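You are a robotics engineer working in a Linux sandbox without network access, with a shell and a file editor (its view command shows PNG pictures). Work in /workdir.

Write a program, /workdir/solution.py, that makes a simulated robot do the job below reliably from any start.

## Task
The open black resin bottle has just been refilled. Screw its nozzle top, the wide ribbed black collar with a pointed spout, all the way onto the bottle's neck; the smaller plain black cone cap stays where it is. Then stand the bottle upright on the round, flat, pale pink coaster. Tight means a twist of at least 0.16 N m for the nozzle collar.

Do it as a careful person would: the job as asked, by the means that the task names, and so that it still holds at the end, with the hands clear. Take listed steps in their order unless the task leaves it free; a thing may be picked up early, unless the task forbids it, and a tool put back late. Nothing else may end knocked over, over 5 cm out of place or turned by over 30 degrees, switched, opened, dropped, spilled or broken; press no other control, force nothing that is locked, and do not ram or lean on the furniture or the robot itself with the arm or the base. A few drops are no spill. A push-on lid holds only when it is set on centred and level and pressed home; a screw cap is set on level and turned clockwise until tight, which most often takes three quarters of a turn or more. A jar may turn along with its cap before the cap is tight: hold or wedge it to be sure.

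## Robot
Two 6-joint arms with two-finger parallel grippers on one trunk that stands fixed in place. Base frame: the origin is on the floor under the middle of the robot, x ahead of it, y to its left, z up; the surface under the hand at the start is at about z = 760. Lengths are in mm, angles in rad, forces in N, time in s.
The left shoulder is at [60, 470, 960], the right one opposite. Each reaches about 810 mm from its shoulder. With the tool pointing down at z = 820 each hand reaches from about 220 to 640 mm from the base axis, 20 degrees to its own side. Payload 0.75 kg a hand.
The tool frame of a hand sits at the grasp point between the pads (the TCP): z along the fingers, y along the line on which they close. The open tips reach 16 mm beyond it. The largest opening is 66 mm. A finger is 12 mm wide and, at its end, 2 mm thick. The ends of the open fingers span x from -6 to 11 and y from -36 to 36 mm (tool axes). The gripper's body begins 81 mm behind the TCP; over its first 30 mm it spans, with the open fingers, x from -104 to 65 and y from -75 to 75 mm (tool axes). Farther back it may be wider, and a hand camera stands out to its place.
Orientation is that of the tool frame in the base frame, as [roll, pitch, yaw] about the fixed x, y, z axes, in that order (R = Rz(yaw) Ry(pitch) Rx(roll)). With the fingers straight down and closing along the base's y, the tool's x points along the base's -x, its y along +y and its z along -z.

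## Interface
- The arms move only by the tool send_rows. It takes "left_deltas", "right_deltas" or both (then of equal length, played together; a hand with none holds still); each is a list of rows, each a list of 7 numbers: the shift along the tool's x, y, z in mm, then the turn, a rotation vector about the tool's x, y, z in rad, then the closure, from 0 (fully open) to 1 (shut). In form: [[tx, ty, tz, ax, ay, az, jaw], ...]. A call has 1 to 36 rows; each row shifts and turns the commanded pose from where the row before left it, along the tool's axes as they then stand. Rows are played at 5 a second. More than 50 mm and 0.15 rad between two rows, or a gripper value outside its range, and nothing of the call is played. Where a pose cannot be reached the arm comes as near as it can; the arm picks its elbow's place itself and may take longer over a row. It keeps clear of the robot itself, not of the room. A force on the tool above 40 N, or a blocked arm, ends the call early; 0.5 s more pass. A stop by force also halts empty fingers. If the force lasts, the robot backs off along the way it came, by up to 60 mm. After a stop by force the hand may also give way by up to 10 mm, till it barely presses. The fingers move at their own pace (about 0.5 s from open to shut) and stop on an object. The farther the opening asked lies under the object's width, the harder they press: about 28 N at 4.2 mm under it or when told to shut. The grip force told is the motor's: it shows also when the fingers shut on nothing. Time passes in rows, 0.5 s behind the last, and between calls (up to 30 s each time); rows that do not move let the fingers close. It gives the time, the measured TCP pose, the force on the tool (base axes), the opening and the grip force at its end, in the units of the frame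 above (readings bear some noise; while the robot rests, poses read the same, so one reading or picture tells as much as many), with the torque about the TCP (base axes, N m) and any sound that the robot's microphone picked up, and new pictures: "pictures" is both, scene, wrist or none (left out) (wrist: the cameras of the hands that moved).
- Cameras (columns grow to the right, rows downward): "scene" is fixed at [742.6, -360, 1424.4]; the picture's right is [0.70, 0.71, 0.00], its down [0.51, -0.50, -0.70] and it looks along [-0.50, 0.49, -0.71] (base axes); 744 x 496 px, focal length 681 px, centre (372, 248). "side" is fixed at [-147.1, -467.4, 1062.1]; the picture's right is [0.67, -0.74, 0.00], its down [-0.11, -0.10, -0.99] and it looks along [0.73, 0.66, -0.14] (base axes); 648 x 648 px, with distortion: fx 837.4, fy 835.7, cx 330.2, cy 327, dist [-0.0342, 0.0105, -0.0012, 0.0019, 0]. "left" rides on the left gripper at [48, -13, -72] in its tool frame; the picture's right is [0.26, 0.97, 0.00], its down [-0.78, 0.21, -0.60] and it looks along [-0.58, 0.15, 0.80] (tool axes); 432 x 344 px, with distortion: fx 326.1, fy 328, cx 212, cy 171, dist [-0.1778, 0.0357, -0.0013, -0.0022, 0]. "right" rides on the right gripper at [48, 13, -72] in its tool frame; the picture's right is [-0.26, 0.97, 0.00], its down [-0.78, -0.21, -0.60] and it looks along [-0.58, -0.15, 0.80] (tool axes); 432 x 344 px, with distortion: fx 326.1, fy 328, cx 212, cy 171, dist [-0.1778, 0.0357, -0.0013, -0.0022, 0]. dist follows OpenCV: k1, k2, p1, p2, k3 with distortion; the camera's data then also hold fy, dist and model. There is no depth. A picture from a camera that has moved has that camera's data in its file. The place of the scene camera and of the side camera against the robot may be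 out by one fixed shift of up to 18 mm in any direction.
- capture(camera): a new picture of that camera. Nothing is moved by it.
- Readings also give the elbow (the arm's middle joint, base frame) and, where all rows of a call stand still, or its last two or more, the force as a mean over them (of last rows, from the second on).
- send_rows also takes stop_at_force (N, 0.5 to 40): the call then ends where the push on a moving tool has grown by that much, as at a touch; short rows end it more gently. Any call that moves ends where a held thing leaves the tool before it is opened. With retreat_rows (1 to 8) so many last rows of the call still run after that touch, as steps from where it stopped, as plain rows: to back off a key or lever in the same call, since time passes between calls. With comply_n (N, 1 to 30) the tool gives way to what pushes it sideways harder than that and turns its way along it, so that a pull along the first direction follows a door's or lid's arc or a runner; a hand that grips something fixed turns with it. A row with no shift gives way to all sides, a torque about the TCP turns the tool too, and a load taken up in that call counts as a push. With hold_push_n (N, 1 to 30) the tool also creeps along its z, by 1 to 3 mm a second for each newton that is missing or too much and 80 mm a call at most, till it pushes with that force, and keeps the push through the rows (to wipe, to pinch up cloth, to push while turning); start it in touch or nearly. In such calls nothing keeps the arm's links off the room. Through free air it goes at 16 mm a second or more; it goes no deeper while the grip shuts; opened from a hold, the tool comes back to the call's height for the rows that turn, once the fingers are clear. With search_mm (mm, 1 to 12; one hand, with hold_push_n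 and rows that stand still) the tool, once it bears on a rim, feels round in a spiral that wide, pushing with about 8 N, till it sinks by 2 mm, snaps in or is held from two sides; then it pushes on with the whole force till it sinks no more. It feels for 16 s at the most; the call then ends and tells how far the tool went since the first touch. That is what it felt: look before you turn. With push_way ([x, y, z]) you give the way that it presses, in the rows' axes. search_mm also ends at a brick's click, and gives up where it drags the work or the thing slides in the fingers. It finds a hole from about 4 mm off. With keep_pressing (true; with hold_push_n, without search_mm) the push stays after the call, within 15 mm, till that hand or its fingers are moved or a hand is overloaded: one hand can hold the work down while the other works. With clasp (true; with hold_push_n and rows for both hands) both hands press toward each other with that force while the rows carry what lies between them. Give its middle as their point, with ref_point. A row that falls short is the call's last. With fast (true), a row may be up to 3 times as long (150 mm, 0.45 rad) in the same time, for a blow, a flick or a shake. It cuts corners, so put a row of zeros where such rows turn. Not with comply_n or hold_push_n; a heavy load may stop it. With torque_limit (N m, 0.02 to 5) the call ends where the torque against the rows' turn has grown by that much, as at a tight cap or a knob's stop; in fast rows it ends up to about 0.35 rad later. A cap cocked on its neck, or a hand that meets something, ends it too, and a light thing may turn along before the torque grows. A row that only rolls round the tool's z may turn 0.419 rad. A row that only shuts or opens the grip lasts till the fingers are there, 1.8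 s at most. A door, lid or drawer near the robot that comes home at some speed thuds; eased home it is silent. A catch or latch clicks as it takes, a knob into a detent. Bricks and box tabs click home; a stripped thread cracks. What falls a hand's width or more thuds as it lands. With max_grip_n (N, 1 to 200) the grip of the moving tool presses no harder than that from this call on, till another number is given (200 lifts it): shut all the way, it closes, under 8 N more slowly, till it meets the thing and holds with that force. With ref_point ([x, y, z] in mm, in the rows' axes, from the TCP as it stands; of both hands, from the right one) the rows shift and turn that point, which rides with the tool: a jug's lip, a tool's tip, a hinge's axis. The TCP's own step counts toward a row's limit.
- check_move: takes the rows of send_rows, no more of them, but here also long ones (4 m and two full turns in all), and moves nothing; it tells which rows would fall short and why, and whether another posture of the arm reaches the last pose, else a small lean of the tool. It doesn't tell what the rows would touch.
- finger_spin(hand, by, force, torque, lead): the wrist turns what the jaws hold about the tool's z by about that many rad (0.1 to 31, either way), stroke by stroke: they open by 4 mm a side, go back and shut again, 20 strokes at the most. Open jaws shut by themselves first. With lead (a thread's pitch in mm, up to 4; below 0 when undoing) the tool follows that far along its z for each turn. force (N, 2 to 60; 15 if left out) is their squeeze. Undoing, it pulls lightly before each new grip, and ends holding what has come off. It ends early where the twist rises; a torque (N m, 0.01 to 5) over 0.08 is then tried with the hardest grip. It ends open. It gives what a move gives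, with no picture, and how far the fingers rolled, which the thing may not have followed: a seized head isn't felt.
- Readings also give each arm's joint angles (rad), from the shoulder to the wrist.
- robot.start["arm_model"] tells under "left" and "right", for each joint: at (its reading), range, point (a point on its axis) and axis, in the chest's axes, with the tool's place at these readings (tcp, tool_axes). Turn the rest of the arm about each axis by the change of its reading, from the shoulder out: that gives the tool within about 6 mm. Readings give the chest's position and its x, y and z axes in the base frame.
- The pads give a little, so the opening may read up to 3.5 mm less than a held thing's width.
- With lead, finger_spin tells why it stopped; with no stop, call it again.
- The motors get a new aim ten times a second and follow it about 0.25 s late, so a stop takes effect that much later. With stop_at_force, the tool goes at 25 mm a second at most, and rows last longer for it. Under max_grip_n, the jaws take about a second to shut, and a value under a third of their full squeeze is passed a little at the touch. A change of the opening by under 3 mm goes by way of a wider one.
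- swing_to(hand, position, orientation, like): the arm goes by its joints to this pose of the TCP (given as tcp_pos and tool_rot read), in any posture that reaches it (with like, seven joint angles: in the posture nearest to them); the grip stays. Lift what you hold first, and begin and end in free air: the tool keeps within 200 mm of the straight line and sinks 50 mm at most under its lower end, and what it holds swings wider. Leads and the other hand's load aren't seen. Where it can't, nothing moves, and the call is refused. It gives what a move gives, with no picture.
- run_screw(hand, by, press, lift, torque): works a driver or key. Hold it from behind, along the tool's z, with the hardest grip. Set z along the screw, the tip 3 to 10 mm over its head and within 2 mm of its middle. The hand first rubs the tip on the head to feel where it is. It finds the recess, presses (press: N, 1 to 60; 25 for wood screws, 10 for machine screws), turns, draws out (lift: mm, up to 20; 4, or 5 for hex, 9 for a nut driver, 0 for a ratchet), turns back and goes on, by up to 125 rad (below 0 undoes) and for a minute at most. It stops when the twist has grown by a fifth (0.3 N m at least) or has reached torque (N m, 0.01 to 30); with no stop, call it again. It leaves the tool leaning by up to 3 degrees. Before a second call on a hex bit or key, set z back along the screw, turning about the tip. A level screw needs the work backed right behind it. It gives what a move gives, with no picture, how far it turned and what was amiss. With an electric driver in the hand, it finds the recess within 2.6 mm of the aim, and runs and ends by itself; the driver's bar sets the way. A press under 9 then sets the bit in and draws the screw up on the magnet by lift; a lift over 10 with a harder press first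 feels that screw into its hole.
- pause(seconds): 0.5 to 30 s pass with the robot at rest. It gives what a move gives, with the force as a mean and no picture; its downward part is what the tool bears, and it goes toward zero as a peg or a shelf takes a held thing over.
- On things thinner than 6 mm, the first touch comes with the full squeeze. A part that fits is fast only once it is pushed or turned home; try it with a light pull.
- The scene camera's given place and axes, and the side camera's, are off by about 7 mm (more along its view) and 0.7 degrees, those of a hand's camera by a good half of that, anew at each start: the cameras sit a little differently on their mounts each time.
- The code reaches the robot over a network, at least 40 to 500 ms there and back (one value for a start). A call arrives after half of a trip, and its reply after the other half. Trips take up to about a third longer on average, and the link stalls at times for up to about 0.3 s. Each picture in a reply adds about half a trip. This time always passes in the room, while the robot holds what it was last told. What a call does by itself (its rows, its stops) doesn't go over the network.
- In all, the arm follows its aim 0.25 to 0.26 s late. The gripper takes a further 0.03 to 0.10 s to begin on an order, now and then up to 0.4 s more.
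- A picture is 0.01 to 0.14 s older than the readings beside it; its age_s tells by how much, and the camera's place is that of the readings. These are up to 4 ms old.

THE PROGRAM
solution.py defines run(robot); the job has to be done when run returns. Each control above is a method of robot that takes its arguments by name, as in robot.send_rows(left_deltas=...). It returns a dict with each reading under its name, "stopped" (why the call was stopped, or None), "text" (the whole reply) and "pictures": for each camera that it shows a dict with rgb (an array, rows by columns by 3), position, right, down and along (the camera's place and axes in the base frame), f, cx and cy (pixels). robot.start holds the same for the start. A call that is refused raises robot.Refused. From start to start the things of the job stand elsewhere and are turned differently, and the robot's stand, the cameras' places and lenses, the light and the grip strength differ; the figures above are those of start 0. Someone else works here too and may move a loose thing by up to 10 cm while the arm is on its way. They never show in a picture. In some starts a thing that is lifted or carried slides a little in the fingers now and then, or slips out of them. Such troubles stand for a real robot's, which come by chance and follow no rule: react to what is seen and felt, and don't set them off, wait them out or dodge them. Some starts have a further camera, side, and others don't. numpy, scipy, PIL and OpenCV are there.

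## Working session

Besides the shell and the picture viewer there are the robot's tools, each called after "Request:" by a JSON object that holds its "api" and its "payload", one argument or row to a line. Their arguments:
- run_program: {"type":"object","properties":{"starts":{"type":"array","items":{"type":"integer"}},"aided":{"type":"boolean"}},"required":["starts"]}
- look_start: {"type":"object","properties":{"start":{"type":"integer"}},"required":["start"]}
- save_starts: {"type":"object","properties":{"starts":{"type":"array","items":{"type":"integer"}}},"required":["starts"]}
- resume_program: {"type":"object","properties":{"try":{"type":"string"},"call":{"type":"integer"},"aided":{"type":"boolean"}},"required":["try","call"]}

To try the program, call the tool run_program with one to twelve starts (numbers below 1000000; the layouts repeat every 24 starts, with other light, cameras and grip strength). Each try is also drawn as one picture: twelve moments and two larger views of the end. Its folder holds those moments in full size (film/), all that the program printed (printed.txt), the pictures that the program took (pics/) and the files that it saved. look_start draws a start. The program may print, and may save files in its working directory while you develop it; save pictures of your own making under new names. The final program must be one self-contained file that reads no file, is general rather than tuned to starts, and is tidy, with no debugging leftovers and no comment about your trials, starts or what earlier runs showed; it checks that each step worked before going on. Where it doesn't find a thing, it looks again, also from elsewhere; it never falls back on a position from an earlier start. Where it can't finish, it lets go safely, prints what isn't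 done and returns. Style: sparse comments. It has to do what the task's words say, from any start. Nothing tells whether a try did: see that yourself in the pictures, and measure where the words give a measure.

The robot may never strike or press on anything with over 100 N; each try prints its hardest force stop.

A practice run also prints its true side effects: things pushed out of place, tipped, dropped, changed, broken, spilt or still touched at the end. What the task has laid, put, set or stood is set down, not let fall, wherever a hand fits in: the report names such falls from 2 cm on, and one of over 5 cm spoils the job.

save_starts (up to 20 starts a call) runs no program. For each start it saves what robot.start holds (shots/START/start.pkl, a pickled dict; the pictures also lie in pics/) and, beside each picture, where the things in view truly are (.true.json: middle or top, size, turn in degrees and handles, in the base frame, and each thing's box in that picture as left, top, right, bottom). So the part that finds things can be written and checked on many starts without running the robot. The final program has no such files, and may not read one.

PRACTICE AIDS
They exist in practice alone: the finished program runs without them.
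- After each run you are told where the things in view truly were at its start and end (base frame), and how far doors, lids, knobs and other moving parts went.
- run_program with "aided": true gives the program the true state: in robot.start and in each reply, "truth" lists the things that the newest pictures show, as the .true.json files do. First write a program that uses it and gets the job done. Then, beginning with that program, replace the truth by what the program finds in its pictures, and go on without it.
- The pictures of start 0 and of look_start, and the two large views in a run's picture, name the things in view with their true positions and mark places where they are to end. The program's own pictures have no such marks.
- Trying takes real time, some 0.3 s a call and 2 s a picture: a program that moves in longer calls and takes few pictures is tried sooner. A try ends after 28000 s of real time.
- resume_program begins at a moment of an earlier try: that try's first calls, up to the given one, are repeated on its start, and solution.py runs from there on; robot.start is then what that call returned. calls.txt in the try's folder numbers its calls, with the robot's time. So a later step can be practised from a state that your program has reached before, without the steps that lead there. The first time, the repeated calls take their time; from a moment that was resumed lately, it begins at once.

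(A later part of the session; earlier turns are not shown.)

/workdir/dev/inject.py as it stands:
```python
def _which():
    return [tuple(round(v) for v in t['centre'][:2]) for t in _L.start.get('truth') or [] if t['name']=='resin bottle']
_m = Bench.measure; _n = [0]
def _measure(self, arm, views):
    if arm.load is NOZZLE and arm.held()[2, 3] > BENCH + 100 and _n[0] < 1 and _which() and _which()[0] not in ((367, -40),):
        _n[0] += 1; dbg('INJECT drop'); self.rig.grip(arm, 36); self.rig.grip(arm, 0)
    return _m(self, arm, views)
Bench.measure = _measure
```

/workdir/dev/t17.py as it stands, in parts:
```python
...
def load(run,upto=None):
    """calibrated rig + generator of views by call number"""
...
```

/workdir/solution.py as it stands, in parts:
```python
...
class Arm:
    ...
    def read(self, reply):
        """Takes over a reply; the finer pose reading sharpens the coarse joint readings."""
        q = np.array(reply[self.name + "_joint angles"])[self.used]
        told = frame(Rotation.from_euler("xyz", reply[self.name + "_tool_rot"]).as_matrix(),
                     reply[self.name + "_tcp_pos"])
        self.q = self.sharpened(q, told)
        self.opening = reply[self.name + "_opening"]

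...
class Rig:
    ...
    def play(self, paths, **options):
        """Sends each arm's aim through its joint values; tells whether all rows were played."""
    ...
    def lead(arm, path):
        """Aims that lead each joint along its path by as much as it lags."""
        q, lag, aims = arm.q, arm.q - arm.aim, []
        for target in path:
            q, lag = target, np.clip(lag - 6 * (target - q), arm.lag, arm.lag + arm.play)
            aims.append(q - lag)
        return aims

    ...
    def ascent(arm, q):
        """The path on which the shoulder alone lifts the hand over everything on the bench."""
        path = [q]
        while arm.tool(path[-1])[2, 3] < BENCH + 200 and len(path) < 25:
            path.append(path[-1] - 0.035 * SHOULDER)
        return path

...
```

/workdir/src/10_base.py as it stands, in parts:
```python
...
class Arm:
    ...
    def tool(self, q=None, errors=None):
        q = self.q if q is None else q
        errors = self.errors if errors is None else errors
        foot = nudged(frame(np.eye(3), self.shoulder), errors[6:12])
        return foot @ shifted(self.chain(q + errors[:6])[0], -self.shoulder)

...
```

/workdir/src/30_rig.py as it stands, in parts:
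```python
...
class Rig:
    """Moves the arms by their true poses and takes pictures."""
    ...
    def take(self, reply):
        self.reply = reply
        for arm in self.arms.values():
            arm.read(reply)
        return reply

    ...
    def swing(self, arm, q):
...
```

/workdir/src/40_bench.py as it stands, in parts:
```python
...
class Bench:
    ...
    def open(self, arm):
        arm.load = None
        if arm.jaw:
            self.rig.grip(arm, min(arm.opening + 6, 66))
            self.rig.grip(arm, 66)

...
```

Request:
{"api": "run_program", "payload": {
  "starts": [65,4,7,12],
  "aided": true
}}

```text
start 65: the program ran to its end; ended at 389 s after 209 calls; force stops 0; side effects: none; picture: runs/020_start65/film.png
truly, at the start (base frame, mm): resin bottle middle [367.0, -40.0, 811.0], turned 162.0 degrees; resin coaster middle [406.0, 157.0, 763.0], turned -91.0 degrees; nozzle collar middle [500.0, -70.0, 794.0], turned -90.0 degrees; flower earring middle [592.0, 82.0, 769.0], turned -90.0 degrees; round silicone mould middle [590.0, 100.0, 765.0], turned -90.0 degrees; flower earring middle [595.0, 118.0, 769.0], turned -90.0 degrees; agate palette middle [597.0, 181.0, 763.0], turned -90.0 degrees; torch button middle [622.0, -285.0, 773.0], slid to -0.0 (shut 0.0, open 2.0); finished ring middle [665.0, -157.0, 765.0], turned -70.0 degrees; trinket dish middle [665.0, -175.0, 767.0], turned -90.0 degrees; finished ring middle [664.0, -192.0, 765.0], turned -10.0 degrees; pointed cap middle [670.0, -65.0, 784.0], turned -90.0 degrees; curing torch middle [670.0, -285.0, 773.0], turned 0.0 degrees
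truly, at the end (base frame, mm): resin bottle middle [405.0, 158.0, 817.0], turned -179.0 degrees; resin coaster middle [406.0, 157.0, 763.0], turned -91.0 degrees; nozzle collar middle [405.0, 158.0, 888.0], turned -19.0 degrees; torch button middle [622.0, -285.0, 773.0], slid to -0.0 (shut 0.0, open 2.0); agate palette middle [597.0, 181.0, 763.0], turned -90.0 degrees; flower earring middle [595.0, 118.0, 769.0], turned -90.0 degrees; round silicone mould middle [590.0, 100.0, 765.0], turned -90.0 degrees; flower earring middle [592.0, 82.0, 769.0], turned -90.0 degrees; tweezer leaf middle [661.0, 326.0, 764.0], turned to -0.0 degrees (shut 0.0, open 5.0); tweezers middle [670.0, 322.0, 764.0], turned 7.0 degrees; curing torch middle [670.0, -285.0, 773.0], turned 0.0 degrees; flower dish middle [655.0, 395.0, 767.0], turned -90.0 degrees
truly, parts that move: torch button slides from 0 (shut) to 2 (open) mm: -0 at the start, -0 to -0 on the way, -0 at the end; tweezer leaf turns from 0 (shut) to 5 (open) degrees: -0 at the start, -0 to -0 on the way, -0 at the end; heat gun switch slides from 0 (shut) to 10 (open) mm: -0 at the start, -0 to -0 on the way, -0 at the end; pink flower case lid turns from 0 (shut) to 125 (open) degrees: -0 at the start, -0 to -0 on the way, -0 at the end
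#103 seat [-0.03 -0.25  0.28]
#133 TIGHT after 1.50 turns [0.25 0.29 0.39]
#148 off centre 203.6786612678473
#209 off centre 1.445157138694682
The nozzle top is tight and the bottle stands on the coaster.
calls 209 real 710 cpu 113

start 4: the program ran to its end; ended at 658 s after 387 calls; force stops 0; side effects: none; picture: runs/020_start4/film.png
truly, at the start (base frame, mm): resin bottle middle [360.0, -12.0, 811.0], turned 115.0 degrees; resin coaster middle [384.0, 203.0, 763.0], turned -111.0 degrees; nozzle collar middle [450.0, -170.0, 794.0], turned -90.0 degrees; flower earring middle [560.0, -18.0, 769.0], turned -90.0 degrees; round silicone mould middle [558.0, 0.0, 765.0], turned -90.0 degrees; flower earring middle [563.0, 18.0, 769.0], turned -90.0 degrees; agate palette middle [565.0, 82.0, 763.0], turned -90.0 degrees; pointed cap middle [620.0, -165.0, 784.0], turned -90.0 degrees; tweezers middle [620.0, 222.0, 764.0], turned 7.0 degrees; tweezer leaf middle [611.0, 226.0, 764.0], turned to -0.0 degrees (shut 0.0, open 5.0); finished ring middle [615.0, -257.0, 765.0], turned -70.0 degrees; trinket dish middle [615.0, -275.0, 767.0], turned -90.0 degrees; flower dish middle [605.0, 295.0, 767.0], turned -90.0 degrees; finished ring middle [615.0, -292.0, 765.0], turned -10.0 degrees
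truly, at the end (base frame, mm): resin bottle middle [359.0, -12.0, 811.0], turned 115.0 degrees; resin coaster middle [384.0, 203.0, 763.0], turned -111.0 degrees; nozzle collar middle [437.0, 114.0, 771.0], turned 163.0 degrees; flower earring middle [561.0, -20.0, 769.0], turned -90.0 degrees; round silicone mould middle [560.0, -2.0, 765.0], turned -90.0 degrees; flower earring middle [565.0, 16.0, 769.0], turned -90.0 degrees; agate palette middle [566.0, 81.0, 763.0], turned -90.0 degrees; pointed cap middle [620.0, -165.0, 784.0], turned -90.0 degrees; tweezers middle [620.0, 222.0, 764.0], turned 7.0 degrees; tweezer leaf middle [611.0, 226.0, 764.0], turned to -0.0 degrees (shut 0.0, open 5.0); flower dish middle [605.0, 295.0, 767.0], turned -90.0 degrees; pink flower case lid middle [599.0, 405.0, 775.0], turned to -0.0 degrees (shut 0.0, open 125.0); pink flower case middle [600.0, 405.0, 767.0], turned -90.0 degrees; finished ring middle [615.0, -257.0, 765.0], turned -70.0 degrees; trinket dish middle [615.0, -275.0, 767.0], turned -90.0 degrees; white flower case lid middle [594.0, 505.0, 775.0], turned to -0.0 degrees (shut 0.0, open 125.0)
truly, parts that move: tweezer leaf turns from 0 (shut) to 5 (open) degrees: -0 at the start, -0 to -0 on the way, -0 at the end; pink flower case lid turns from 0 (shut) to 125 (open) degrees: -0 at the start, -0 to -0 on the way, -0 at the end; torch button slides from 0 (shut) to 2 (open) mm: -0 at the start, -0 to -0 on the way, -0 at the end; heat gun switch slides from 0 (shut) to 10 (open) mm: -0 at the start, -0 to -0 on the way, -0 at the end; white flower case lid turns from 0 (shut) to 125 (open) degrees: -0 at the start, -0 to -0 on the way, -0 at the end
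Letting go, as the nozzle top slipped out of the right hand.
Letting go, as it found no way there; nothing moved.
Letting go, as the nozzle top has moved.
Letting go, as it found no way there; nothing moved.
Letting go, as no hand has a way to the nozzle top.
Letting go, as it found no way there; nothing moved.
Letting go, as it found no way there; nothing moved.
Letting go, as it found no way there; nothing moved.
Not done: screwing the nozzle top on and standing the bottle on the coaster.
calls 387 real 1130 cpu 274

start 7: the program ran to its end; ended at 1063 s after 660 calls; force stops 0; side effects: none; picture: runs/020_start7/film.png
truly, at the start (base frame, mm): resin bottle middle [377.0, -74.0, 811.0], turned 64.0 degrees; resin coaster middle [484.0, 180.0, 763.0], turned -104.0 degrees; agate palette middle [593.0, 82.0, 763.0], turned -90.0 degrees; flower earring middle [591.0, 18.0, 769.0], turned -90.0 degrees; round silicone mould middle [586.0, 0.0, 765.0], turned -90.0 degrees; flower earring middle [588.0, -18.0, 769.0], turned -90.0 degrees; tweezers middle [670.0, 222.0, 764.0], turned 7.0 degrees; tweezer leaf middle [661.0, 226.0, 764.0], turned to -0.0 degrees (shut 0.0, open 5.0); flower dish middle [655.0, 295.0, 767.0], turned -90.0 degrees; nozzle collar middle [500.0, -170.0, 794.0], turned -90.0 degrees; pressed sprig middle [638.0, 406.0, 763.0], turned -84.0 degrees; pink flower case lid middle [649.0, 405.0, 775.0], turned to -0.0 degrees (shut 0.0, open 125.0); pink flower case middle [650.0, 405.0, 767.0], turned -90.0 degrees; pressed sprig middle [661.0, 404.0, 763.0], turned 96.0 degrees
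truly, at the end (base frame, mm): resin bottle middle [376.0, -74.0, 811.0], turned 64.0 degrees; resin coaster middle [484.0, 180.0, 763.0], turned -104.0 degrees; torch button middle [622.0, -385.0, 773.0], slid to -0.0 (shut 0.0, open 2.0); nozzle collar middle [512.0, -34.0, 771.0], turned 60.0 degrees; pressed sprig middle [638.0, 406.0, 763.0], turned -84.0 degrees; flower dish middle [655.0, 295.0, 767.0], turned -90.0 degrees; pink flower case lid middle [649.0, 405.0, 775.0], turned to -0.0 degrees (shut 0.0, open 125.0); agate palette middle [593.0, 82.0, 763.0], turned -90.0 degrees; finished ring middle [665.0, -292.0, 765.0], turned -10.0 degrees; pink flower case middle [650.0, 405.0, 767.0], turned -90.0 degrees; trinket dish middle [665.0, -275.0, 767.0], turned -90.0 degrees
truly, parts that move: tweezer leaf turns from 0 (shut) to 5 (open) degrees: -0 at the start, -0 to -0 on the way, -0 at the end; pink flower case lid turns from 0 (shut) to 125 (open) degrees: -0 at the start, -0 to -0 on the way, -0 at the end; torch button slides from 0 (shut) to 2 (open) mm: -0 at the start, -0 to -0 on the way, -0 at the end
Letting go, as the nozzle top slipped out of the right hand.
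Letting go, as it found no way there; nothing moved.
Letting go, as it found no way there; nothing moved.
Letting go, as it found no way there; nothing moved.
Letting go, as it found no way there; nothing moved.
Letting go, as it found no way there; nothing moved.
Letting go, as it found no way there; nothing moved.
Letting go, as it found no way there; nothing moved.
Not done: screwing the nozzle top on and standing the bottle on the coaster.
calls 660 real 1670 cpu 414

start 12: the program ran to its end; ended at 352 s after 182 calls; force stops 0; side effects: none; picture: runs/020_start12/film.png
truly, at the start (base frame, mm): resin bottle middle [364.0, 1.0, 811.0], turned 105.0 degrees; resin coaster middle [442.0, 146.0, 763.0], turned -59.0 degrees; nozzle collar middle [450.0, -170.0, 794.0], turned -90.0 degrees; agate palette middle [555.0, 81.0, 763.0], turned -90.0 degrees; flower earring middle [553.0, 18.0, 769.0], turned -90.0 degrees; round silicone mould middle [548.0, 0.0, 765.0], turned -90.0 degrees; flower earring middle [550.0, -18.0, 769.0], turned -90.0 degrees; tweezers middle [620.0, 222.0, 764.0], turned 7.0 degrees; tweezer leaf middle [611.0, 226.0, 764.0], turned to -0.0 degrees (shut 0.0, open 5.0); flower dish middle [605.0, 295.0, 767.0], turned -90.0 degrees; pointed cap middle [620.0, -165.0, 784.0], turned -90.0 degrees; finished ring middle [615.0, -257.0, 765.0], turned -70.0 degrees; trinket dish middle [615.0, -275.0, 767.0], turned -90.0 degrees; finished ring middle [614.0, -292.0, 765.0], turned -10.0 degrees; torch button middle [572.0, -385.0, 773.0], slid to -0.0 (shut 0.0, open 2.0); curing torch middle [620.0, -385.0, 773.0], turned 0.0 degrees
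truly, at the end (base frame, mm): resin bottle middle [364.0, 2.0, 811.0], turned 105.0 degrees; resin coaster middle [440.0, 147.0, 763.0], turned -59.0 degrees; torch button middle [572.0, -385.0, 773.0], slid to -0.0 (shut 0.0, open 2.0); nozzle collar middle [498.0, 95.0, 771.0], turned 140.0 degrees; pressed sprig middle [588.0, 406.0, 763.0], turned -84.0 degrees; flower dish middle [605.0, 295.0, 767.0], turned -90.0 degrees; pink flower case lid middle [599.0, 405.0, 775.0], turned to -0.0 degrees (shut 0.0, open 125.0); finished ring middle [614.0, -292.0, 765.0], turned -10.0 degrees; trinket dish middle [615.0, -275.0, 767.0], turned -90.0 degrees; pink flower case middle [600.0, 405.0, 767.0], turned -90.0 degrees; finished ring middle [615.0, -257.0, 765.0], turned -70.0 degrees; tweezer leaf middle [611.0, 226.0, 764.0], turned to -0.0 degrees (shut 0.0, open 5.0); tweezers middle [620.0, 222.0, 764.0], turned 7.0 degrees; curing torch middle [620.0, -385.0, 773.0], turned 0.0 degrees; pressed sprig middle [611.0, 404.0, 763.0], turned 96.0 degrees; pointed cap middle [620.0, -165.0, 784.0], turned -90.0 degrees
truly, parts that move: tweezer leaf turns from 0 (shut) to 5 (open) degrees: -0 at the start, -0 to -0 on the way, -0 at the end; torch button slides from 0 (shut) to 2 (open) mm: -0 at the start, -0 to -0 on the way, -0 at the end; pink flower case lid turns from 0 (shut) to 125 (open) degrees: -0 at the start, -0 to -0 on the way, -0 at the end
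Letting go, as the nozzle top slipped out of the right hand.
Letting go, as the left hand has no way to the nozzle top's place.
Letting go, as no hand has a way to the nozzle top.
Letting go, as no hand has a way to the nozzle top.
Letting go, as no hand has a way to the nozzle top.
Letting go, as no hand has a way to the nozzle top.
Letting go, as no hand has a way to the nozzle top.
Letting go, as no hand has a way to the nozzle top.
Not done: screwing the nozzle top on and standing the bottle on the coaster.
calls 182 real 702 cpu 163
```

```bash
cd /workdir; for s in 4 7 12; do echo == $s; grep -E "transfer|TROUBLE|REFUSED|choose noz|closed noz|measure noz|search noz|INJECT|carry" runs/020_start$s/debug.txt | sed 's/np.float64//; s/array//g; s/  */ /g' | cut -c1-290 | sed -n 5,26p; done
```

```text
== 4
#58 INJECT drop
#60 TROUBLE the nozzle top slipped out of the right hand
#79 search nozzle top 0.5642857142857143 (([ 156.26, -613.39, 774.03]), ([-0.14, -0.97, 0.21]), ([0. , 0. , 0. , 0. , 0.56, 0. , 0. , 0. ]))
#98 search nozzle top 1.7164182634648368 (([473.57, 81.08, 775.54]), ([ 0.57, 0.78, -0.24]), ([0.41, 0.15, 0.89, 0.05, 0.24, 0.24, 0.19, 0.17]))
#98 transfer nozzle top [401. -65. 760.] [0. 0. 1.] [ inf inf inf inf inf inf inf inf 3.77 inf 3.76 inf 3.76 inf 4.44 inf 5.95 inf] [inf inf inf inf inf inf inf inf inf inf inf inf inf inf inf inf inf inf]
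#98 transfer nozzle top [397.85 -68.75 762.93] [0.13 0.16 0.98] [ inf inf inf inf inf inf inf inf 3.77 inf 3.76 inf 3.76 inf 4.44 inf 5.95 inf] [inf inf inf inf inf inf inf inf inf inf inf inf inf inf inf inf inf inf]
#98 transfer nozzle top [398.37 -60.87 762.93] [ 0.11 -0.18 0.98] [ inf inf inf inf inf inf inf inf 3.77 inf 3.76 inf 3.76 inf 4.44 inf 5.95 inf] [inf inf inf inf inf inf inf inf inf inf inf inf inf inf inf inf inf inf]
#98 transfer nozzle top [415.73 -47.5 778.95] [-0.63 -0.74 -0.24] [ inf inf inf inf inf inf inf inf 3.77 inf 3.76 inf 3.76 inf 4.44 inf 5.95 inf] [inf inf inf inf inf inf inf inf inf inf inf inf inf inf inf inf inf inf]
#98 transfer nozzle top [413.3 -84.3 778.95] [-0.52 0.82 -0.24] [ inf inf inf inf inf inf inf inf 3.77 inf 3.76 inf 3.76 inf 4.44 inf 5.95 inf] [inf inf inf inf inf inf inf inf inf inf inf inf inf inf inf inf inf inf]
#98 transfer nozzle top [440. 115. 760.] [0. 0. 1.] [ inf inf inf inf inf inf inf inf 3.77 inf 3.76 inf 3.76 inf 4.44 inf 5.95 inf] [inf inf inf inf inf inf inf inf inf inf inf inf inf inf inf inf inf inf]
#98 transfer nozzle top [437.33 110.89 762.93] [0.11 0.17 0.98] [ inf inf inf inf inf inf inf inf 3.77 inf 3.76 inf 3.76 inf 4.44 inf 5.95 inf] [ inf inf inf inf inf inf inf inf 8.67 inf inf inf inf inf inf inf inf inf]
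#98 choose nozzle top 2 ((1.6030263905277422), ([0.4 , 0.91, 1.06, 0.86, 1.34, 1.06]))
#114 closed nozzle top 27.6 33.5
#122 measure nozzle top [ 1.7 1.65 -0.44 1.3 1.66 0.85 0.3 ] change [ 0.63 0.21 -1.38 0.26 -0.21 -0.45] [468.59 76.65 797.5 ] [31.92 44.81]
#122 choose nozzle top 4 ((2.452299466284307), ([ 1.03, 0.5 , 2.03, 1.45, -0.69, -0.56]))
 REFUSED swing_to it found no way there; nothing moved
 REFUSED swing_to it found no way there; nothing moved
#127 TROUBLE it found no way there; nothing moved
#133 measure nozzle top [ 1.94 1.97 -0.11 1.96 2.06 0.45 0.02] change [-0.12 0.41 0.54 -0.4 -0.78 0.82] [488.11 66.3 975.56] [36.41 42.54]
#139 measure nozzle top [ 1.98 0.84 -0.2 1.92 2.07 0.32 -0.06] change [ 0.02 0.19 -0.36 -0.07 0.13 0.08] [488.04 66.37 977.78] [36.57 42.4 ]
#155 search nozzle top 0.7077714514034561 (([812.63, 483.31, 776.27]), ([-0.41, -0.9 , -0.17]), ([0.3 , 0.05, 0.5 , 0. , 0. , 0. , 0. , 0. ]))
#176 search nozzle top 1.1092931127538521 (([496.34, 71.05, 773.01]), ([ 0.67, 0.72, -0.19]), ([0.24, 0.04, 0.18, 0.05, 0.12, 0.09, 0.59, 0. ]))
== 7
#58 INJECT drop
#60 TROUBLE the nozzle top slipped out of the right hand
#79 search nozzle top 0.36879432624113473 (([ 281.29, -609.82, 760. ]), ([0., 0., 1.]), ([0. , 0. , 0. , 0. , 0. , 0. , 0.41, 0.02]))
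#98 search nozzle top 5.515631265956157 (([480.18, -46.48, 779.65]), ([ 0.79, 0.56, -0.26]), ([0.95, 0. , 0.9 , 0. , 0.7 , 0.01, 0.64, 0.01]))
#98 transfer nozzle top [438. -99. 760.] [0. 0. 1.] [ inf inf inf inf inf inf inf inf inf inf inf inf inf inf inf 5.74 inf inf] [inf inf inf inf inf inf inf inf inf inf inf inf inf inf inf inf inf inf]
#98 transfer nozzle top [ 434.51 -102.43 762.93] [0.15 0.15 0.98] [ inf inf inf inf inf inf inf inf inf inf inf inf inf inf inf 5.74 inf inf] [inf inf inf inf inf inf inf inf inf inf inf inf inf inf inf inf inf inf]
#98 transfer nozzle top [435.29 -94.92 762.93] [ 0.11 -0.17 0.98] [ inf inf inf inf inf inf inf inf inf inf inf inf inf inf inf 5.74 inf inf] [inf inf inf inf inf inf inf inf inf inf inf inf inf inf inf inf inf inf]
#98 transfer nozzle top [454.21 -83.09 779.75] [-0.69 -0.68 -0.26] [ inf inf inf inf inf inf inf inf inf inf inf inf inf inf inf 5.74 inf inf] [inf inf inf inf inf inf inf inf inf inf inf inf inf inf inf inf inf inf]
#98 transfer nozzle top [ 450.56 -117.92 779.75] [-0.53 0.8 -0.26] [ inf inf inf inf inf inf inf inf inf inf inf inf inf inf inf 5.74 inf inf] [ inf inf inf inf inf inf inf inf inf inf inf inf inf inf inf 9.37 inf inf]
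#98 choose nozzle top 3 ((2.3407143855410038), ([ 0.81, 0.82, 1. , -0.07, 1.08, 0.17]))
#113 closed nozzle top 27.0 28.1
#121 measure nozzle top [ 1.78 -1.36 -1.75 -1.18 1.53 -1.13 -1.45] change [-0.69 -0.12 -1.33 -0.33 0.06 -0.55] [481.23 -44.42 800.71] [44.69 32.12]
#121 choose nozzle top 3 ((1.4752582105050935), ([ 0.64, 0.7 , 1.24, 0.28, 1.19, -1.65]))
#121 carry 30 18.61126570210559
#128 measure nozzle top [ 2.51 2.45 -1.76 2.28 2.46 2.13 2.31] change [-0.23 0.05 0.99 0.31 -1.05 0.56] [ 451.97 -115.68 798.65] [-29.87 46.45]
#128 choose nozzle top 3 ((1.5629570946809646), ([ 0.64, 0.7 , 1.25, 0.26, 1.19, -1.65]))
#140 transfer nozzle top [ 449. -118. 760.] [0. 0. 1.] [ inf inf inf inf inf inf inf inf inf inf inf inf inf 5.13 inf 4.95 inf 5.38] [inf inf inf inf inf inf inf inf inf inf inf inf inf inf inf inf inf inf]
#140 transfer nozzle top [ 445.37 -121.29 762.93] [0.15 0.14 0.98] [ inf inf inf inf inf inf inf inf inf inf inf inf inf 5.13 inf 4.95 inf 5.38] [inf inf inf inf inf inf inf inf inf inf inf inf inf inf inf inf inf inf]
#140 transfer nozzle top [ 446.3 -113.91 762.93] [ 0.11 -0.17 0.98] [ inf inf inf inf inf inf inf inf inf inf inf inf inf 5.13 inf 4.95 inf 5.38] [inf inf inf inf inf inf inf inf inf inf inf inf inf inf inf inf inf inf]
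#140 transfer nozzle top [ 465.79 -102.8 780.38] [-0.71 -0.65 -0.27] [ inf inf inf inf inf inf inf inf inf inf inf inf inf 5.13 inf 4.95 inf 5.38] [ inf inf inf inf inf inf inf inf inf inf inf inf inf 12.27 inf inf inf inf]
#140 choose nozzle top 3 ((2.209006730503292), ([ 0.76, 0.83, 0.97, 0.01, 1.46, -1.44]))
#157 closed nozzle top 27.4 27.3
== 12
#57 INJECT drop
#59 TROUBLE the nozzle top slipped out of the right hand
#79 search nozzle top 1.0858395989974936 (([463.8 , 70.68, 777.7 ]), ([ 0.43, 0.89, -0.16]), ([0.25, 0. , 0. , 0. , 0.6 , 0.11, 0.51, 0.02]))
#79 transfer nozzle top [398. -62. 760.] [0. 0. 1.] [ inf inf inf inf inf inf inf inf 3.08 inf 3.03 inf 5.15 inf 7.16 inf inf inf] [inf inf inf inf inf inf inf inf inf inf inf inf inf inf inf inf inf inf]
#79 transfer nozzle top [394.88 -65.77 762.93] [0.13 0.16 0.98] [ inf inf inf inf inf inf inf inf 3.08 inf 3.03 inf 5.15 inf 7.16 inf inf inf] [inf inf inf inf inf inf inf inf inf inf inf inf inf inf inf inf inf inf]
#79 transfer nozzle top [395.38 -57.87 762.93] [ 0.11 -0.18 0.98] [ inf inf inf inf inf inf inf inf 3.08 inf 3.03 inf 5.15 inf 7.16 inf inf inf] [inf inf inf inf inf inf inf inf inf inf inf inf inf inf inf inf inf inf]
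#79 transfer nozzle top [412.83 -44.09 777.44] [-0.63 -0.76 -0.16] [ inf inf inf inf inf inf inf inf 3.08 inf 3.03 inf 5.15 inf 7.16 inf inf inf] [inf inf inf inf inf inf inf inf inf inf inf inf inf inf inf inf inf inf]
#79 transfer nozzle top [410.46 -81.63 777.44] [-0.53 0.83 -0.16] [ inf inf inf inf inf inf inf inf 3.08 inf 3.03 inf 5.15 inf 7.16 inf inf inf] [inf inf inf inf inf inf inf inf inf inf inf inf inf inf inf inf inf inf]
#79 transfer nozzle top [370. 93. 760.] [0. 0. 1.] [ inf inf inf inf inf inf inf inf 3.08 inf 3.03 inf 5.15 inf 7.16 inf inf inf] [inf inf inf inf inf inf inf inf inf inf inf inf inf inf inf inf inf inf]
#79 transfer nozzle top [367.64 88.71 762.93] [0.1 0.18 0.98] [ inf inf inf inf inf inf inf inf 3.08 inf 3.03 inf 5.15 inf 7.16 inf inf inf] [ inf inf inf inf inf inf inf inf 9.56 inf inf inf inf inf inf inf inf inf]
#79 choose nozzle top 2 ((0.9110275917975529), ([0.48, 0.87, 1.07, 0.69, 1.35, 1.37]))
#94 closed nozzle top 28.5 33.3
#102 measure nozzle top [ 1.39 1.39 -0.63 1.42 -0.53 1.43 -0.38] change [-0.64 -0.84 -2.44 -0.41 11.46 0.9 ] [463.64 72.36 797.24] [23. 45.38]
#109 measure nozzle top [ 1.89 1.86 -0.64 1.88 1.87 0.48 -0.65] change [-0.58 0.75 0.74 -0.18 0.78 0.93] [464.33 72.68 809.68] [24.03 44.51]
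#109 TROUBLE the left hand has no way to the nozzle top's place
#118 measure nozzle top [ 1.47 0.43 -0.65 0.44 0.98 0.67 -1.02] change [ 0.37 -0.2 -0.38 -0.08 0.51 0.42] [480.3 65.35 973.77] [30.84 40.41]
#124 measure nozzle top [ 1.31 0.38 -0.49 0.66 0.89 -0.25 -0.15] change [-0.33 0.24 0.2 -0.01 0.23 0.05] [480.07 65.53 976.59] [30.99 40.2 ]
#140 search nozzle top 1.0484190517085255 (([816.99, 477.22, 776.38]), ([-0.42, -0.89, -0.18]), ([0.28, 0.06, 0.53, 0. , 0.35, 0. , 0. , 0. ]))
#140 transfer nozzle top [401. -64. 760.] [0. 0. 1.] [inf inf inf inf inf inf inf inf inf inf inf inf inf inf inf inf inf inf] [inf inf inf inf inf inf inf inf inf inf inf inf inf inf inf inf inf inf]
#140 transfer nozzle top [397.85 -67.75 762.93] [0.13 0.16 0.98] [inf inf inf inf inf inf inf inf inf inf inf inf inf inf inf inf inf inf] [inf inf inf inf inf inf inf inf inf inf inf inf inf inf inf inf inf inf]
#140 transfer nozzle top [398.37 -59.87 762.93] [ 0.11 -0.18 0.98] [inf inf inf inf inf inf inf inf inf inf inf inf inf inf inf inf inf inf] [inf inf inf inf inf inf inf inf inf inf inf inf inf inf inf inf inf inf]
#140 transfer nozzle top [415.9 -46.25 777.82] [-0.63 -0.75 -0.18] [inf inf inf inf inf inf inf inf inf inf inf inf inf inf inf inf inf inf] [inf inf inf inf inf inf inf inf inf inf inf inf inf inf inf inf inf inf]
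```

```bash
cd /workdir && grep -E "^ *#(8[0-9]|9[0-9]|10[0-9]) " runs/020_start12/debug.txt | sed 's/np.float64//; s/array//g; s/  */ /g' | cut -c1-200; grep -E "^ *#(15[7-9]|16[0-9]|17[0-9]) |REFU" runs/020_start7/debug.txt | grep -v TRUE | sed 's/np.float64//; s/array//g; s/  */ /g' | cut -c1-200 | head -20;  grep -B3 -m1 REFU runs/020_start7/debug.txt | cut -c1-200; python3 - <<'E'
import pickle
for s in (4,7):
  L=pickle.load(open(f'/workdir/runs/020_start{s}/log.pkl','rb'));c=0
  for k,(n,a,r) in enumerate(L):
    if 'refused' in r and c<3:
        c+=1; p=L[k-1][2]; print(k,a['hand'],p[a['hand']+'_joint angles'],p[a['hand']+'_tcp_pos'],'->',[round(x,2) for x in a['like']],[round(x) for x in a['position']], p['left_tcp_pos'],p['right_tcp_pos'])
E
```

```text
#87 track nozzle top 2.1464086997150655 (([463.09, 70.2 , 779.58]), ([ 0.49, 0.83, -0.25]), ([0.61, 0. , 0.7 , 0. , 0.11, 0. , 0.73, 0. ]))
#92 track nozzle top 1.6325747068871777 (([462.59, 70.11, 780.25]), ([ 0.5 , 0.82, -0.26]), ([0.57, 0. , 0.69, 0. , 0.11, 0. , 0.26, 0. ]))
#93 settle left [-0.03 -0.25 -0.24 -0.02 -0.09 -0.05] [-1.45 3.29 3.13 -1.47 -5.34 -4.52]
 #94 TRUE nozzle collar [473.0, 103.0, 771.0] 140.0 105 [743.0, 799.0]
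#94 closed nozzle top 28.5 33.3
 #95 TRUE resin coaster [440.0, 147.0, 763.0] -59.0 0 [760.0, 766.0]
 #95 TRUE nozzle collar [472.0, 104.0, 779.0] 140.0 105 [751.0, 807.0]
#95 lift 6.853737056420073 [ 1.5 51.17 -2.93 0.55 0.18 2.45]
 #96 TRUE nozzle collar [473.0, 103.0, 786.0] 140.0 105 [758.0, 814.0]
#96 lift 0.622665979752469 [ 2.56 52.7 -0.99 -1.42 4.56 4.2 ]
 #98 TRUE nozzle collar [472.0, 102.0, 779.0] 136.0 118 [746.0, 813.0]
 #99 TRUE nozzle collar [472.0, 102.0, 780.0] 136.0 119 [746.0, 813.0]
 #100 TRUE nozzle collar [472.0, 102.0, 780.0] 136.0 119 [747.0, 814.0]
 #101 TRUE nozzle collar [473.0, 102.0, 781.0] 136.0 119 [748.0, 815.0]
#102 measure nozzle top [ 1.39 1.39 -0.63 1.42 -0.53 1.43 -0.38] change [-0.64 -0.84 -2.44 -0.41 11.46 0.9 ] [463.64 72.36 797.24] [23. 45.38]
 #103 TRUE nozzle collar [474.0, 102.0, 791.0] 136.0 118 [758.0, 824.0]
#103 lift -1.7103298131712563 [ 2.2 49.14 0.32 2.57 -3.35 -4.75]
 #104 TRUE nozzle collar [474.0, 102.0, 792.0] 136.0 118 [759.0, 826.0]
 #105 TRUE nozzle collar [474.0, 102.0, 793.0] 136.0 118 [759.0, 826.0]
 #107 TRUE nozzle collar [474.0, 102.0, 793.0] 136.0 118 [760.0, 827.0]
 #108 TRUE nozzle collar [474.0, 102.0, 794.0] 136.0 118 [761.0, 827.0]
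 #109 TRUE nozzle collar [474.0, 102.0, 794.0] 136.0 118 [761.0, 828.0]
#109 measure nozzle top [ 1.89 1.86 -0.64 1.88 1.87 0.48 -0.65] change [-0.58 0.75 0.74 -0.18 0.78 0.93] [464.33 72.68 809.68] [24.03 44.51]
#109 TROUBLE the left hand has no way to the nozzle top's place
#157 closed nozzle top 27.4 27.3
#158 lift 3.7812751442781973 [ 0.6 46.07 10.21 1.62 0.35 0.73]
#159 lift 0.16714816344710925 [ 3.49 46.29 0.19 3.93 2.13 6.17]
#165 measure nozzle top [ 2.3 2.19 -2. 2.24 2.24 1.88 2.24] change [-0.24 -0.11 -1.15 -0.14 -2.48 -0.53] [ 447.75 -118.27 795.84] [-32.45 44.5 ]
#165 choose nozzle top 1 ((3.2749035939522235), ([0.65, 0.73, 1.17, 0.19, 1.24, 2.93]))
 REFUSED swing_to it found no way there; nothing moved
 REFUSED swing_to it found no way there; nothing moved
#170 TROUBLE it found no way there; nothing moved
#170 free place [ 452. -113.] 0.01429264554690235
#176 measure nozzle top [ 2.14 0.08 -1.5 2.2 2.1 -0.24 0.6 ] change [-0.88 -0.25 -0.01 -0.11 1.66 -0.65] [ 465.56 -101.88 969.79] [-29.37 46.91]
#176 free place [ 452. -113.] 0.01429264554690235
 REFUSED swing_to it found no way there; nothing moved
 REFUSED swing_to it found no way there; nothing moved
 REFUSED swing_to it found no way there; nothing moved
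 REFUSED swing_to it found no way there; nothing moved
 REFUSED swing_to it found no way there; nothing moved
 REFUSED swing_to it found no way there; nothing moved
 REFUSED swing_to it found no way there; nothing moved
 REFUSED swing_to it found no way there; nothing moved
 REFUSED swing_to it found no way there; nothing moved
#165 measure nozzle top [ 2.3   2.19 -2.    2.24  2.24  1.88  2.24] change [-0.24 -0.11 -1.15 -0.14 -2.48 -0.53] [ 447.75 -118.27  795.84] [-32.45  44.5 ]
#165 choose nozzle top 1 (np.float64(3.2749035939522235), array([0.65, 0.73, 1.17, 0.19, 1.24, 2.93]))
  #166 TRUE nozzle collar [449.0, -75.0, 959.0] 135.0 104 [936.0, 982.0]
  REFUSED swing_to it found no way there; nothing moved
124 left [0.457, 0.658, 0.0, 1.082, 0.892, 1.253, 1.04] [504.2, 86.3, 982.4] -> [1.03, 0.2, 0.0, 2.03, 1.45, -0.69, -0.56] [419, 120, 974] [504.2, 86.3, 982.4] [367.3, -58.4, 991.4]
127 left [0.459, 0.656, 0.0, 1.082, 0.892, 1.253, 1.042] [503.8, 86.1, 983.7] -> [1.03, 0.2, 0.0, 2.03, 1.45, -0.69, -0.56] [419, 120, 974] [503.8, 86.1, 983.7] [300.6, -302.9, 1022.8]
231 left [0.443, 0.792, 0.0, 0.894, 0.935, 1.258, 1.066] [538.0, 74.0, 974.0] -> [0.95, 0.16, 0.0, 2.14, 1.09, -0.57, -0.36] [424, 129, 976] [538.0, 74.0, 974.0] [394.3, -65.4, 992.4]
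167 right [0.756, 0.565, 0.0, 1.059, 0.005, 1.328, -1.445] [458.7, -93.6, 968.4] -> [0.65, 0.5, 0.0, 1.17, 0.19, 1.24, 2.93] [468, -113, 975] [353.9, 20.4, 991.4] [458.7, -93.6, 968.4]
170 right [0.756, 0.565, 0.0, 1.058, 0.005, 1.328, -1.445] [458.4, -93.6, 969.7] -> [0.65, 0.5, 0.0, 1.17, 0.19, 1.24, 2.93] [468, -113, 975] [294.7, 295.0, 1022.8] [458.4, -93.6, 969.7]
244 right [0.764, 0.572, 0.0, 1.037, -0.002, 1.237, -1.422] [471.9, -75.7, 977.0] -> [0.65, 0.53, 0.0, 1.12, 0.21, 1.28, 2.88] [472, -109, 975] [365.8, 32.7, 992.4] [471.9, -75.7, 977.0]
```

```bash
cd /workdir && cat src/10_base.py src/20_things.py src/30_rig.py > solution.py && cat >> solution.py <<'E'
import pickle
def dbg(*a): pass
def run(robot):
    class W:
        start=pickle.load(open('/workdir/runs/020_start4/log.pkl','rb'))[0][2]
        def __getattr__(s,n): return getattr(robot,n)
    rig=Rig(W()); rig.take(robot.pause(seconds=0.5)); L,R=rig.arms.values()
    def sw(a,q):
        q=np.array(q,float); b=a.q.round(2)
        try: rig.swing(a,q); print('ok ',b,'->',a.q.round(2),a.tool()[:3,3].round(),a.opening,rig.reply['clock'])
        except robot.Refused as e: print('NO ',b,'->',q,str(e)[:60])
    sw(R,[0.2,0.1,1.5,0,1.5,0])
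    A=[0.457,0.658,1.082,0.892,1.253,1.04];B=[1.03,0.2,2.03,1.45,-0.69,-0.56];P=[0.62,0.0,1.65,0,1.5,0.9]
    for q in (B,[1.03,0.2,2.03,1.45,-0.69,1.04],A,[1.03,0.1,2.03,0,-0.4,0],A,P,B,P,[1.03,0.1,2.03,0,-0.4,0],P,[0.62,0.0,1.65,0,1.5,-2.5],[0.62,0.0,1.65,0,1.5,-1.5],[0.62,0.0,1.65,0,1.5,2.9],[0.62,0.0,1.65,0,1.5,1.4],[0.62,0.0,1.65,0,1.5,2.9]): sw(L,q)
E
```

```text
(no output)
```

Request:
{"api": "resume_program", "payload": {
  "try": "020_start4",
  "call": 123
}}

```text
start 4: the program ran to its end; ended at 253 s after 17 calls; force stops 0; side effects: resin bottle/cap is still touched; picture: runs/021_start4/film.png
truly, at the start (base frame, mm): resin bottle middle [360.0, -12.0, 811.0], turned 115.0 degrees; resin coaster middle [384.0, 203.0, 763.0], turned -111.0 degrees; nozzle collar middle [450.0, -170.0, 794.0], turned -90.0 degrees; flower earring middle [560.0, -18.0, 769.0], turned -90.0 degrees; round silicone mould middle [558.0, 0.0, 765.0], turned -90.0 degrees; flower earring middle [563.0, 18.0, 769.0], turned -90.0 degrees; agate palette middle [565.0, 82.0, 763.0], turned -90.0 degrees; pointed cap middle [620.0, -165.0, 784.0], turned -90.0 degrees; tweezers middle [620.0, 222.0, 764.0], turned 7.0 degrees; tweezer leaf middle [611.0, 226.0, 764.0], turned to -0.0 degrees (shut 0.0, open 5.0); finished ring middle [615.0, -257.0, 765.0], turned -70.0 degrees; trinket dish middle [615.0, -275.0, 767.0], turned -90.0 degrees; flower dish middle [605.0, 295.0, 767.0], turned -90.0 degrees; finished ring middle [615.0, -292.0, 765.0], turned -10.0 degrees
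truly, at the end (base frame, mm): resin bottle middle [359.0, -12.0, 811.0], turned 115.0 degrees; resin coaster middle [384.0, 203.0, 763.0], turned -111.0 degrees; nozzle collar middle [344.0, 273.0, 1028.0], turned -96.0 degrees; torch button middle [572.0, -385.0, 773.0], slid to -0.0 (shut 0.0, open 2.0); curing torch middle [620.0, -385.0, 773.0], turned 0.0 degrees; finished ring middle [615.0, -292.0, 765.0], turned -10.0 degrees; trinket dish middle [615.0, -275.0, 767.0], turned -90.0 degrees; finished ring middle [615.0, -257.0, 765.0], turned -70.0 degrees; heat gun switch middle [705.0, -521.0, 816.0], slid to -0.0 (shut 0.0, open 10.0); flower dish middle [605.0, 295.0, 767.0], turned -90.0 degrees; tweezer leaf middle [611.0, 226.0, 764.0], turned to -0.0 degrees (shut 0.0, open 5.0); tweezers middle [620.0, 222.0, 764.0], turned 7.0 degrees; pressed sprig middle [588.0, 406.0, 763.0], turned -84.0 degrees; pointed cap middle [620.0, -165.0, 784.0], turned -90.0 degrees; pink flower case lid middle [599.0, 405.0, 775.0], turned to -0.0 degrees (shut 0.0, open 125.0); agate palette middle [565.0, 82.0, 763.0], turned -90.0 degrees
truly, parts that move: tweezer leaf turns from 0 (shut) to 5 (open) degrees: -0 at the start, -0 to -0 on the way, -0 at the end; pink flower case lid turns from 0 (shut) to 125 (open) degrees: -0 at the start, -0 to -0 on the way, -0 at the end; white flower case lid turns from 0 (shut) to 125 (open) degrees: -0 at the start, -0 to -0 on the way, -0 at the end; heat gun switch slides from 0 (shut) to 10 (open) mm: -0 at the start, -0 to -0 on the way, -0 at the end; torch button slides from 0 (shut) to 2 (open) mm: -0 at the start, -0 to -0 on the way, -0 at the end
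ok  [ 0.95  0.32  1.41 -0.05  1.07  0.  ] -> [ 0.2   0.14  1.5   0.    1.49 -0.  ] [ 454. -390. 1030.] 66.1 234.4
NO  [0.46 0.66 1.08 0.89 1.25 1.04] -> [ 1.03  0.2   2.03  1.45 -0.69 -0.56] it found no way there; nothing moved
NO  [0.46 0.66 1.08 0.89 1.25 1.04] -> [ 1.03  0.2   2.03  1.45 -0.69  1.04] it found no way there; nothing moved
ok  [0.46 0.66 1.08 0.89 1.25 1.04] -> [0.46 0.66 1.08 0.89 1.25 1.04] [504.  86. 980.] 27.6 235.5
NO  [0.46 0.66 1.08 0.89 1.25 1.04] -> [ 1.03  0.1   2.03  0.   -0.4   0.  ] it found no way there; nothing moved
ok  [0.46 0.66 1.08 0.89 1.25 1.04] -> [0.46 0.66 1.08 0.89 1.25 1.04] [504.  87. 979.] 27.6 236.5
ok  [0.46 0.66 1.08 0.89 1.25 1.04] -> [0.62 0.03 1.65 0.01 1.49 0.9 ] [ 354.  260. 1025.] 27.6 238.3
NO  [0.62 0.03 1.65 0.01 1.49 0.9 ] -> [ 1.03  0.2   2.03  1.45 -0.69 -0.56] it found no way there; nothing moved
ok  [0.62 0.03 1.65 0.01 1.49 0.9 ] -> [0.62 0.03 1.65 0.   1.5  0.9 ] [ 354.  262. 1025.] 27.6 239.3
NO  [0.62 0.03 1.65 0.   1.5  0.9 ] -> [ 1.03  0.1   2.03  0.   -0.4   0.  ] it found no way there; nothing moved
ok  [0.62 0.03 1.65 0.   1.5  0.9 ] -> [0.62 0.03 1.65 0.   1.5  0.9 ] [ 354.  262. 1024.] 27.6 240.3
ok  [0.62 0.03 1.65 0.   1.5  0.9 ] -> [ 0.62  0.03  1.66  0.    1.5  -2.49] [ 352.  262. 1024.] 27.6 243.6
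ok  [ 0.62  0.03  1.66  0.    1.5  -2.49] -> [ 0.62  0.03  1.66 -0.    1.5  -1.51] [ 352.  262. 1024.] 27.6 245.2
ok  [ 0.62  0.03  1.66 -0.    1.5  -1.51] -> [ 0.62  0.03  1.66 -0.    1.5   2.89] [ 352.  262. 1024.] 27.6 249.2
ok  [ 0.62  0.03  1.66 -0.    1.5   2.89] -> [0.62 0.03 1.66 0.   1.5  1.4 ] [ 351.  262. 1025.] 27.6 251.2
ok  [0.62 0.03 1.66 0.   1.5  1.4 ] -> [ 0.62  0.03  1.66 -0.    1.5   2.89] [ 352.  262. 1025.] 27.6 253.1
```

```bash
cd /workdir && python3 - <<'E'
s=open('solution.py').read()
a=s.index('    for q in (B,')
s=s[:a]+'''    def rw(a,q):
        q=np.array(q,float); b=a.q.round(2)
        path=[rig.ascent(a,x)[-1] for x in np.linspace(a.q,q,int(np.abs(q-a.q).max()/0.08)+2)[1:]]
        ok=rig.play({a:rig.lead(a,path)}); print(ok,b,'->',q,a.q.round(2),a.tool()[:3,3].round(),a.opening,rig.reply['clock'],rig.reply['stopped'],[k for k in rig.reply if 'reach' in k])
    for q in ([1.03,0.1,2.03,0,-0.4,0],A,[1.03,0.1,2.03,-0.3,-0.5,0.3],[0.457,0.658,1.082,0.6,1.253,2.8],[1.03,0.1,2.03,0.1,-0.5,0],A,B,A): rw(L,q)
'''
open('solution.py','w').write(s)
E
```

```text
(no output)
```

Request:
{"api": "resume_program", "payload": {
  "try": "020_start4",
  "call": 123
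}}

```text
start 4: the program crashed; ended at 241 s after 4 calls; force stops 0; side effects: resin bottle/cap was dropped, not set down; picture: runs/022_start4/film.png
truly, at the start (base frame, mm): resin bottle middle [360.0, -12.0, 811.0], turned 115.0 degrees; resin coaster middle [384.0, 203.0, 763.0], turned -111.0 degrees; nozzle collar middle [450.0, -170.0, 794.0], turned -90.0 degrees; flower earring middle [560.0, -18.0, 769.0], turned -90.0 degrees; round silicone mould middle [558.0, 0.0, 765.0], turned -90.0 degrees; flower earring middle [563.0, 18.0, 769.0], turned -90.0 degrees; agate palette middle [565.0, 82.0, 763.0], turned -90.0 degrees; pointed cap middle [620.0, -165.0, 784.0], turned -90.0 degrees; tweezers middle [620.0, 222.0, 764.0], turned 7.0 degrees; tweezer leaf middle [611.0, 226.0, 764.0], turned to -0.0 degrees (shut 0.0, open 5.0); finished ring middle [615.0, -257.0, 765.0], turned -70.0 degrees; trinket dish middle [615.0, -275.0, 767.0], turned -90.0 degrees; flower dish middle [605.0, 295.0, 767.0], turned -90.0 degrees; finished ring middle [615.0, -292.0, 765.0], turned -10.0 degrees
truly, at the end (base frame, mm): resin bottle middle [359.0, -12.0, 811.0], turned 115.0 degrees; resin coaster middle [384.0, 203.0, 763.0], turned -111.0 degrees; torch button middle [572.0, -385.0, 773.0], slid to -0.0 (shut 0.0, open 2.0); flower earring middle [563.0, 18.0, 769.0], turned -90.0 degrees; flower earring middle [560.0, -18.0, 769.0], turned -90.0 degrees; round silicone mould middle [558.0, 0.0, 765.0], turned -90.0 degrees; agate palette middle [565.0, 82.0, 763.0], turned -90.0 degrees; curing torch middle [620.0, -385.0, 773.0], turned 0.0 degrees; nozzle collar middle [598.0, 139.0, 771.0], turned -86.0 degrees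; finished ring middle [615.0, -292.0, 765.0], turned -10.0 degrees; trinket dish middle [615.0, -275.0, 767.0], turned -90.0 degrees; pointed cap middle [620.0, -165.0, 784.0], turned -90.0 degrees; finished ring middle [615.0, -257.0, 765.0], turned -70.0 degrees; heat gun switch middle [705.0, -521.0, 816.0], slid to -0.0 (shut 0.0, open 10.0); stir stick middle [842.0, -43.0, 762.0], turned 173.0 degrees; craft heat gun middle [695.0, -519.0, 787.0], turned 165.0 degrees
truly, parts that move: tweezer leaf turns from 0 (shut) to 5 (open) degrees: -0 at the start, -0 to -0 on the way, -0 at the end; pink flower case lid turns from 0 (shut) to 125 (open) degrees: -0 at the start, -0 to -0 on the way, -0 at the end; heat gun switch slides from 0 (shut) to 10 (open) mm: -0 at the start, -0 to -0 on the way, -0 at the end; torch button slides from 0 (shut) to 2 (open) mm: -0 at the start, -0 to -0 on the way, -0 at the end
ok  [ 0.95  0.32  1.41 -0.05  1.07  0.  ] -> [ 0.2   0.13  1.5  -0.    1.49  0.  ] [ 453. -389. 1030.] 66.1 234.3
True [0.46 0.66 1.08 0.89 1.25 1.04] -> [ 1.03  0.1   2.03  0.   -0.4   0.  ] [ 0.77  0.74  1.11 -1.98  0.53  2.93] [ 636.   41. 1053.] 65.5 240.8 None []
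Traceback (most recent call last):
  File "solution.py", line 731, in run
    for q in ([1.03,0.1,2.03,0,-0.4,0],A,[1.03,0.1,2.03,-0.3,-0.5,0.3],[0.457,0.658,1.082,0.6,1.253,2.8],[1.03,0.1,2.03,0.1,-0.5,0],A,B,A): rw(L,q)
                                                                                                                                            ~~^^^^^
  File "solution.py", line 730, in rw
    ok=rig.play({a:rig.lead(a,path)}); print(ok,b,'->',q,a.q.round(2),a.tool()[:3,3].round(),a.opening,rig.reply['clock'],rig.reply['stopped'],[k for k in rig.reply if 'reach' in k])
  File "solution.py", line 627, in play
    reply = self.take(self.robot.send_rows(**{key: own[first:first + 36] for key, own in rows.items()},
                      ~~~~~~~~~~~~~~~~~~~~^^^^^^^^^^^^^^^^^^^^^^^^^^^^^^^^^^^^^^^^^^^^^^^^^^^^^^^^^^^^^
Refused: row 9 steps farther than a row can; nothing moved
```

```bash
cd /workdir && sed -i 's/^    def rw(a,q):/    L.jaw=1.0; sw(L,A)\n    def rw(a,q):/' solution.py
```

```text
(no output)
```

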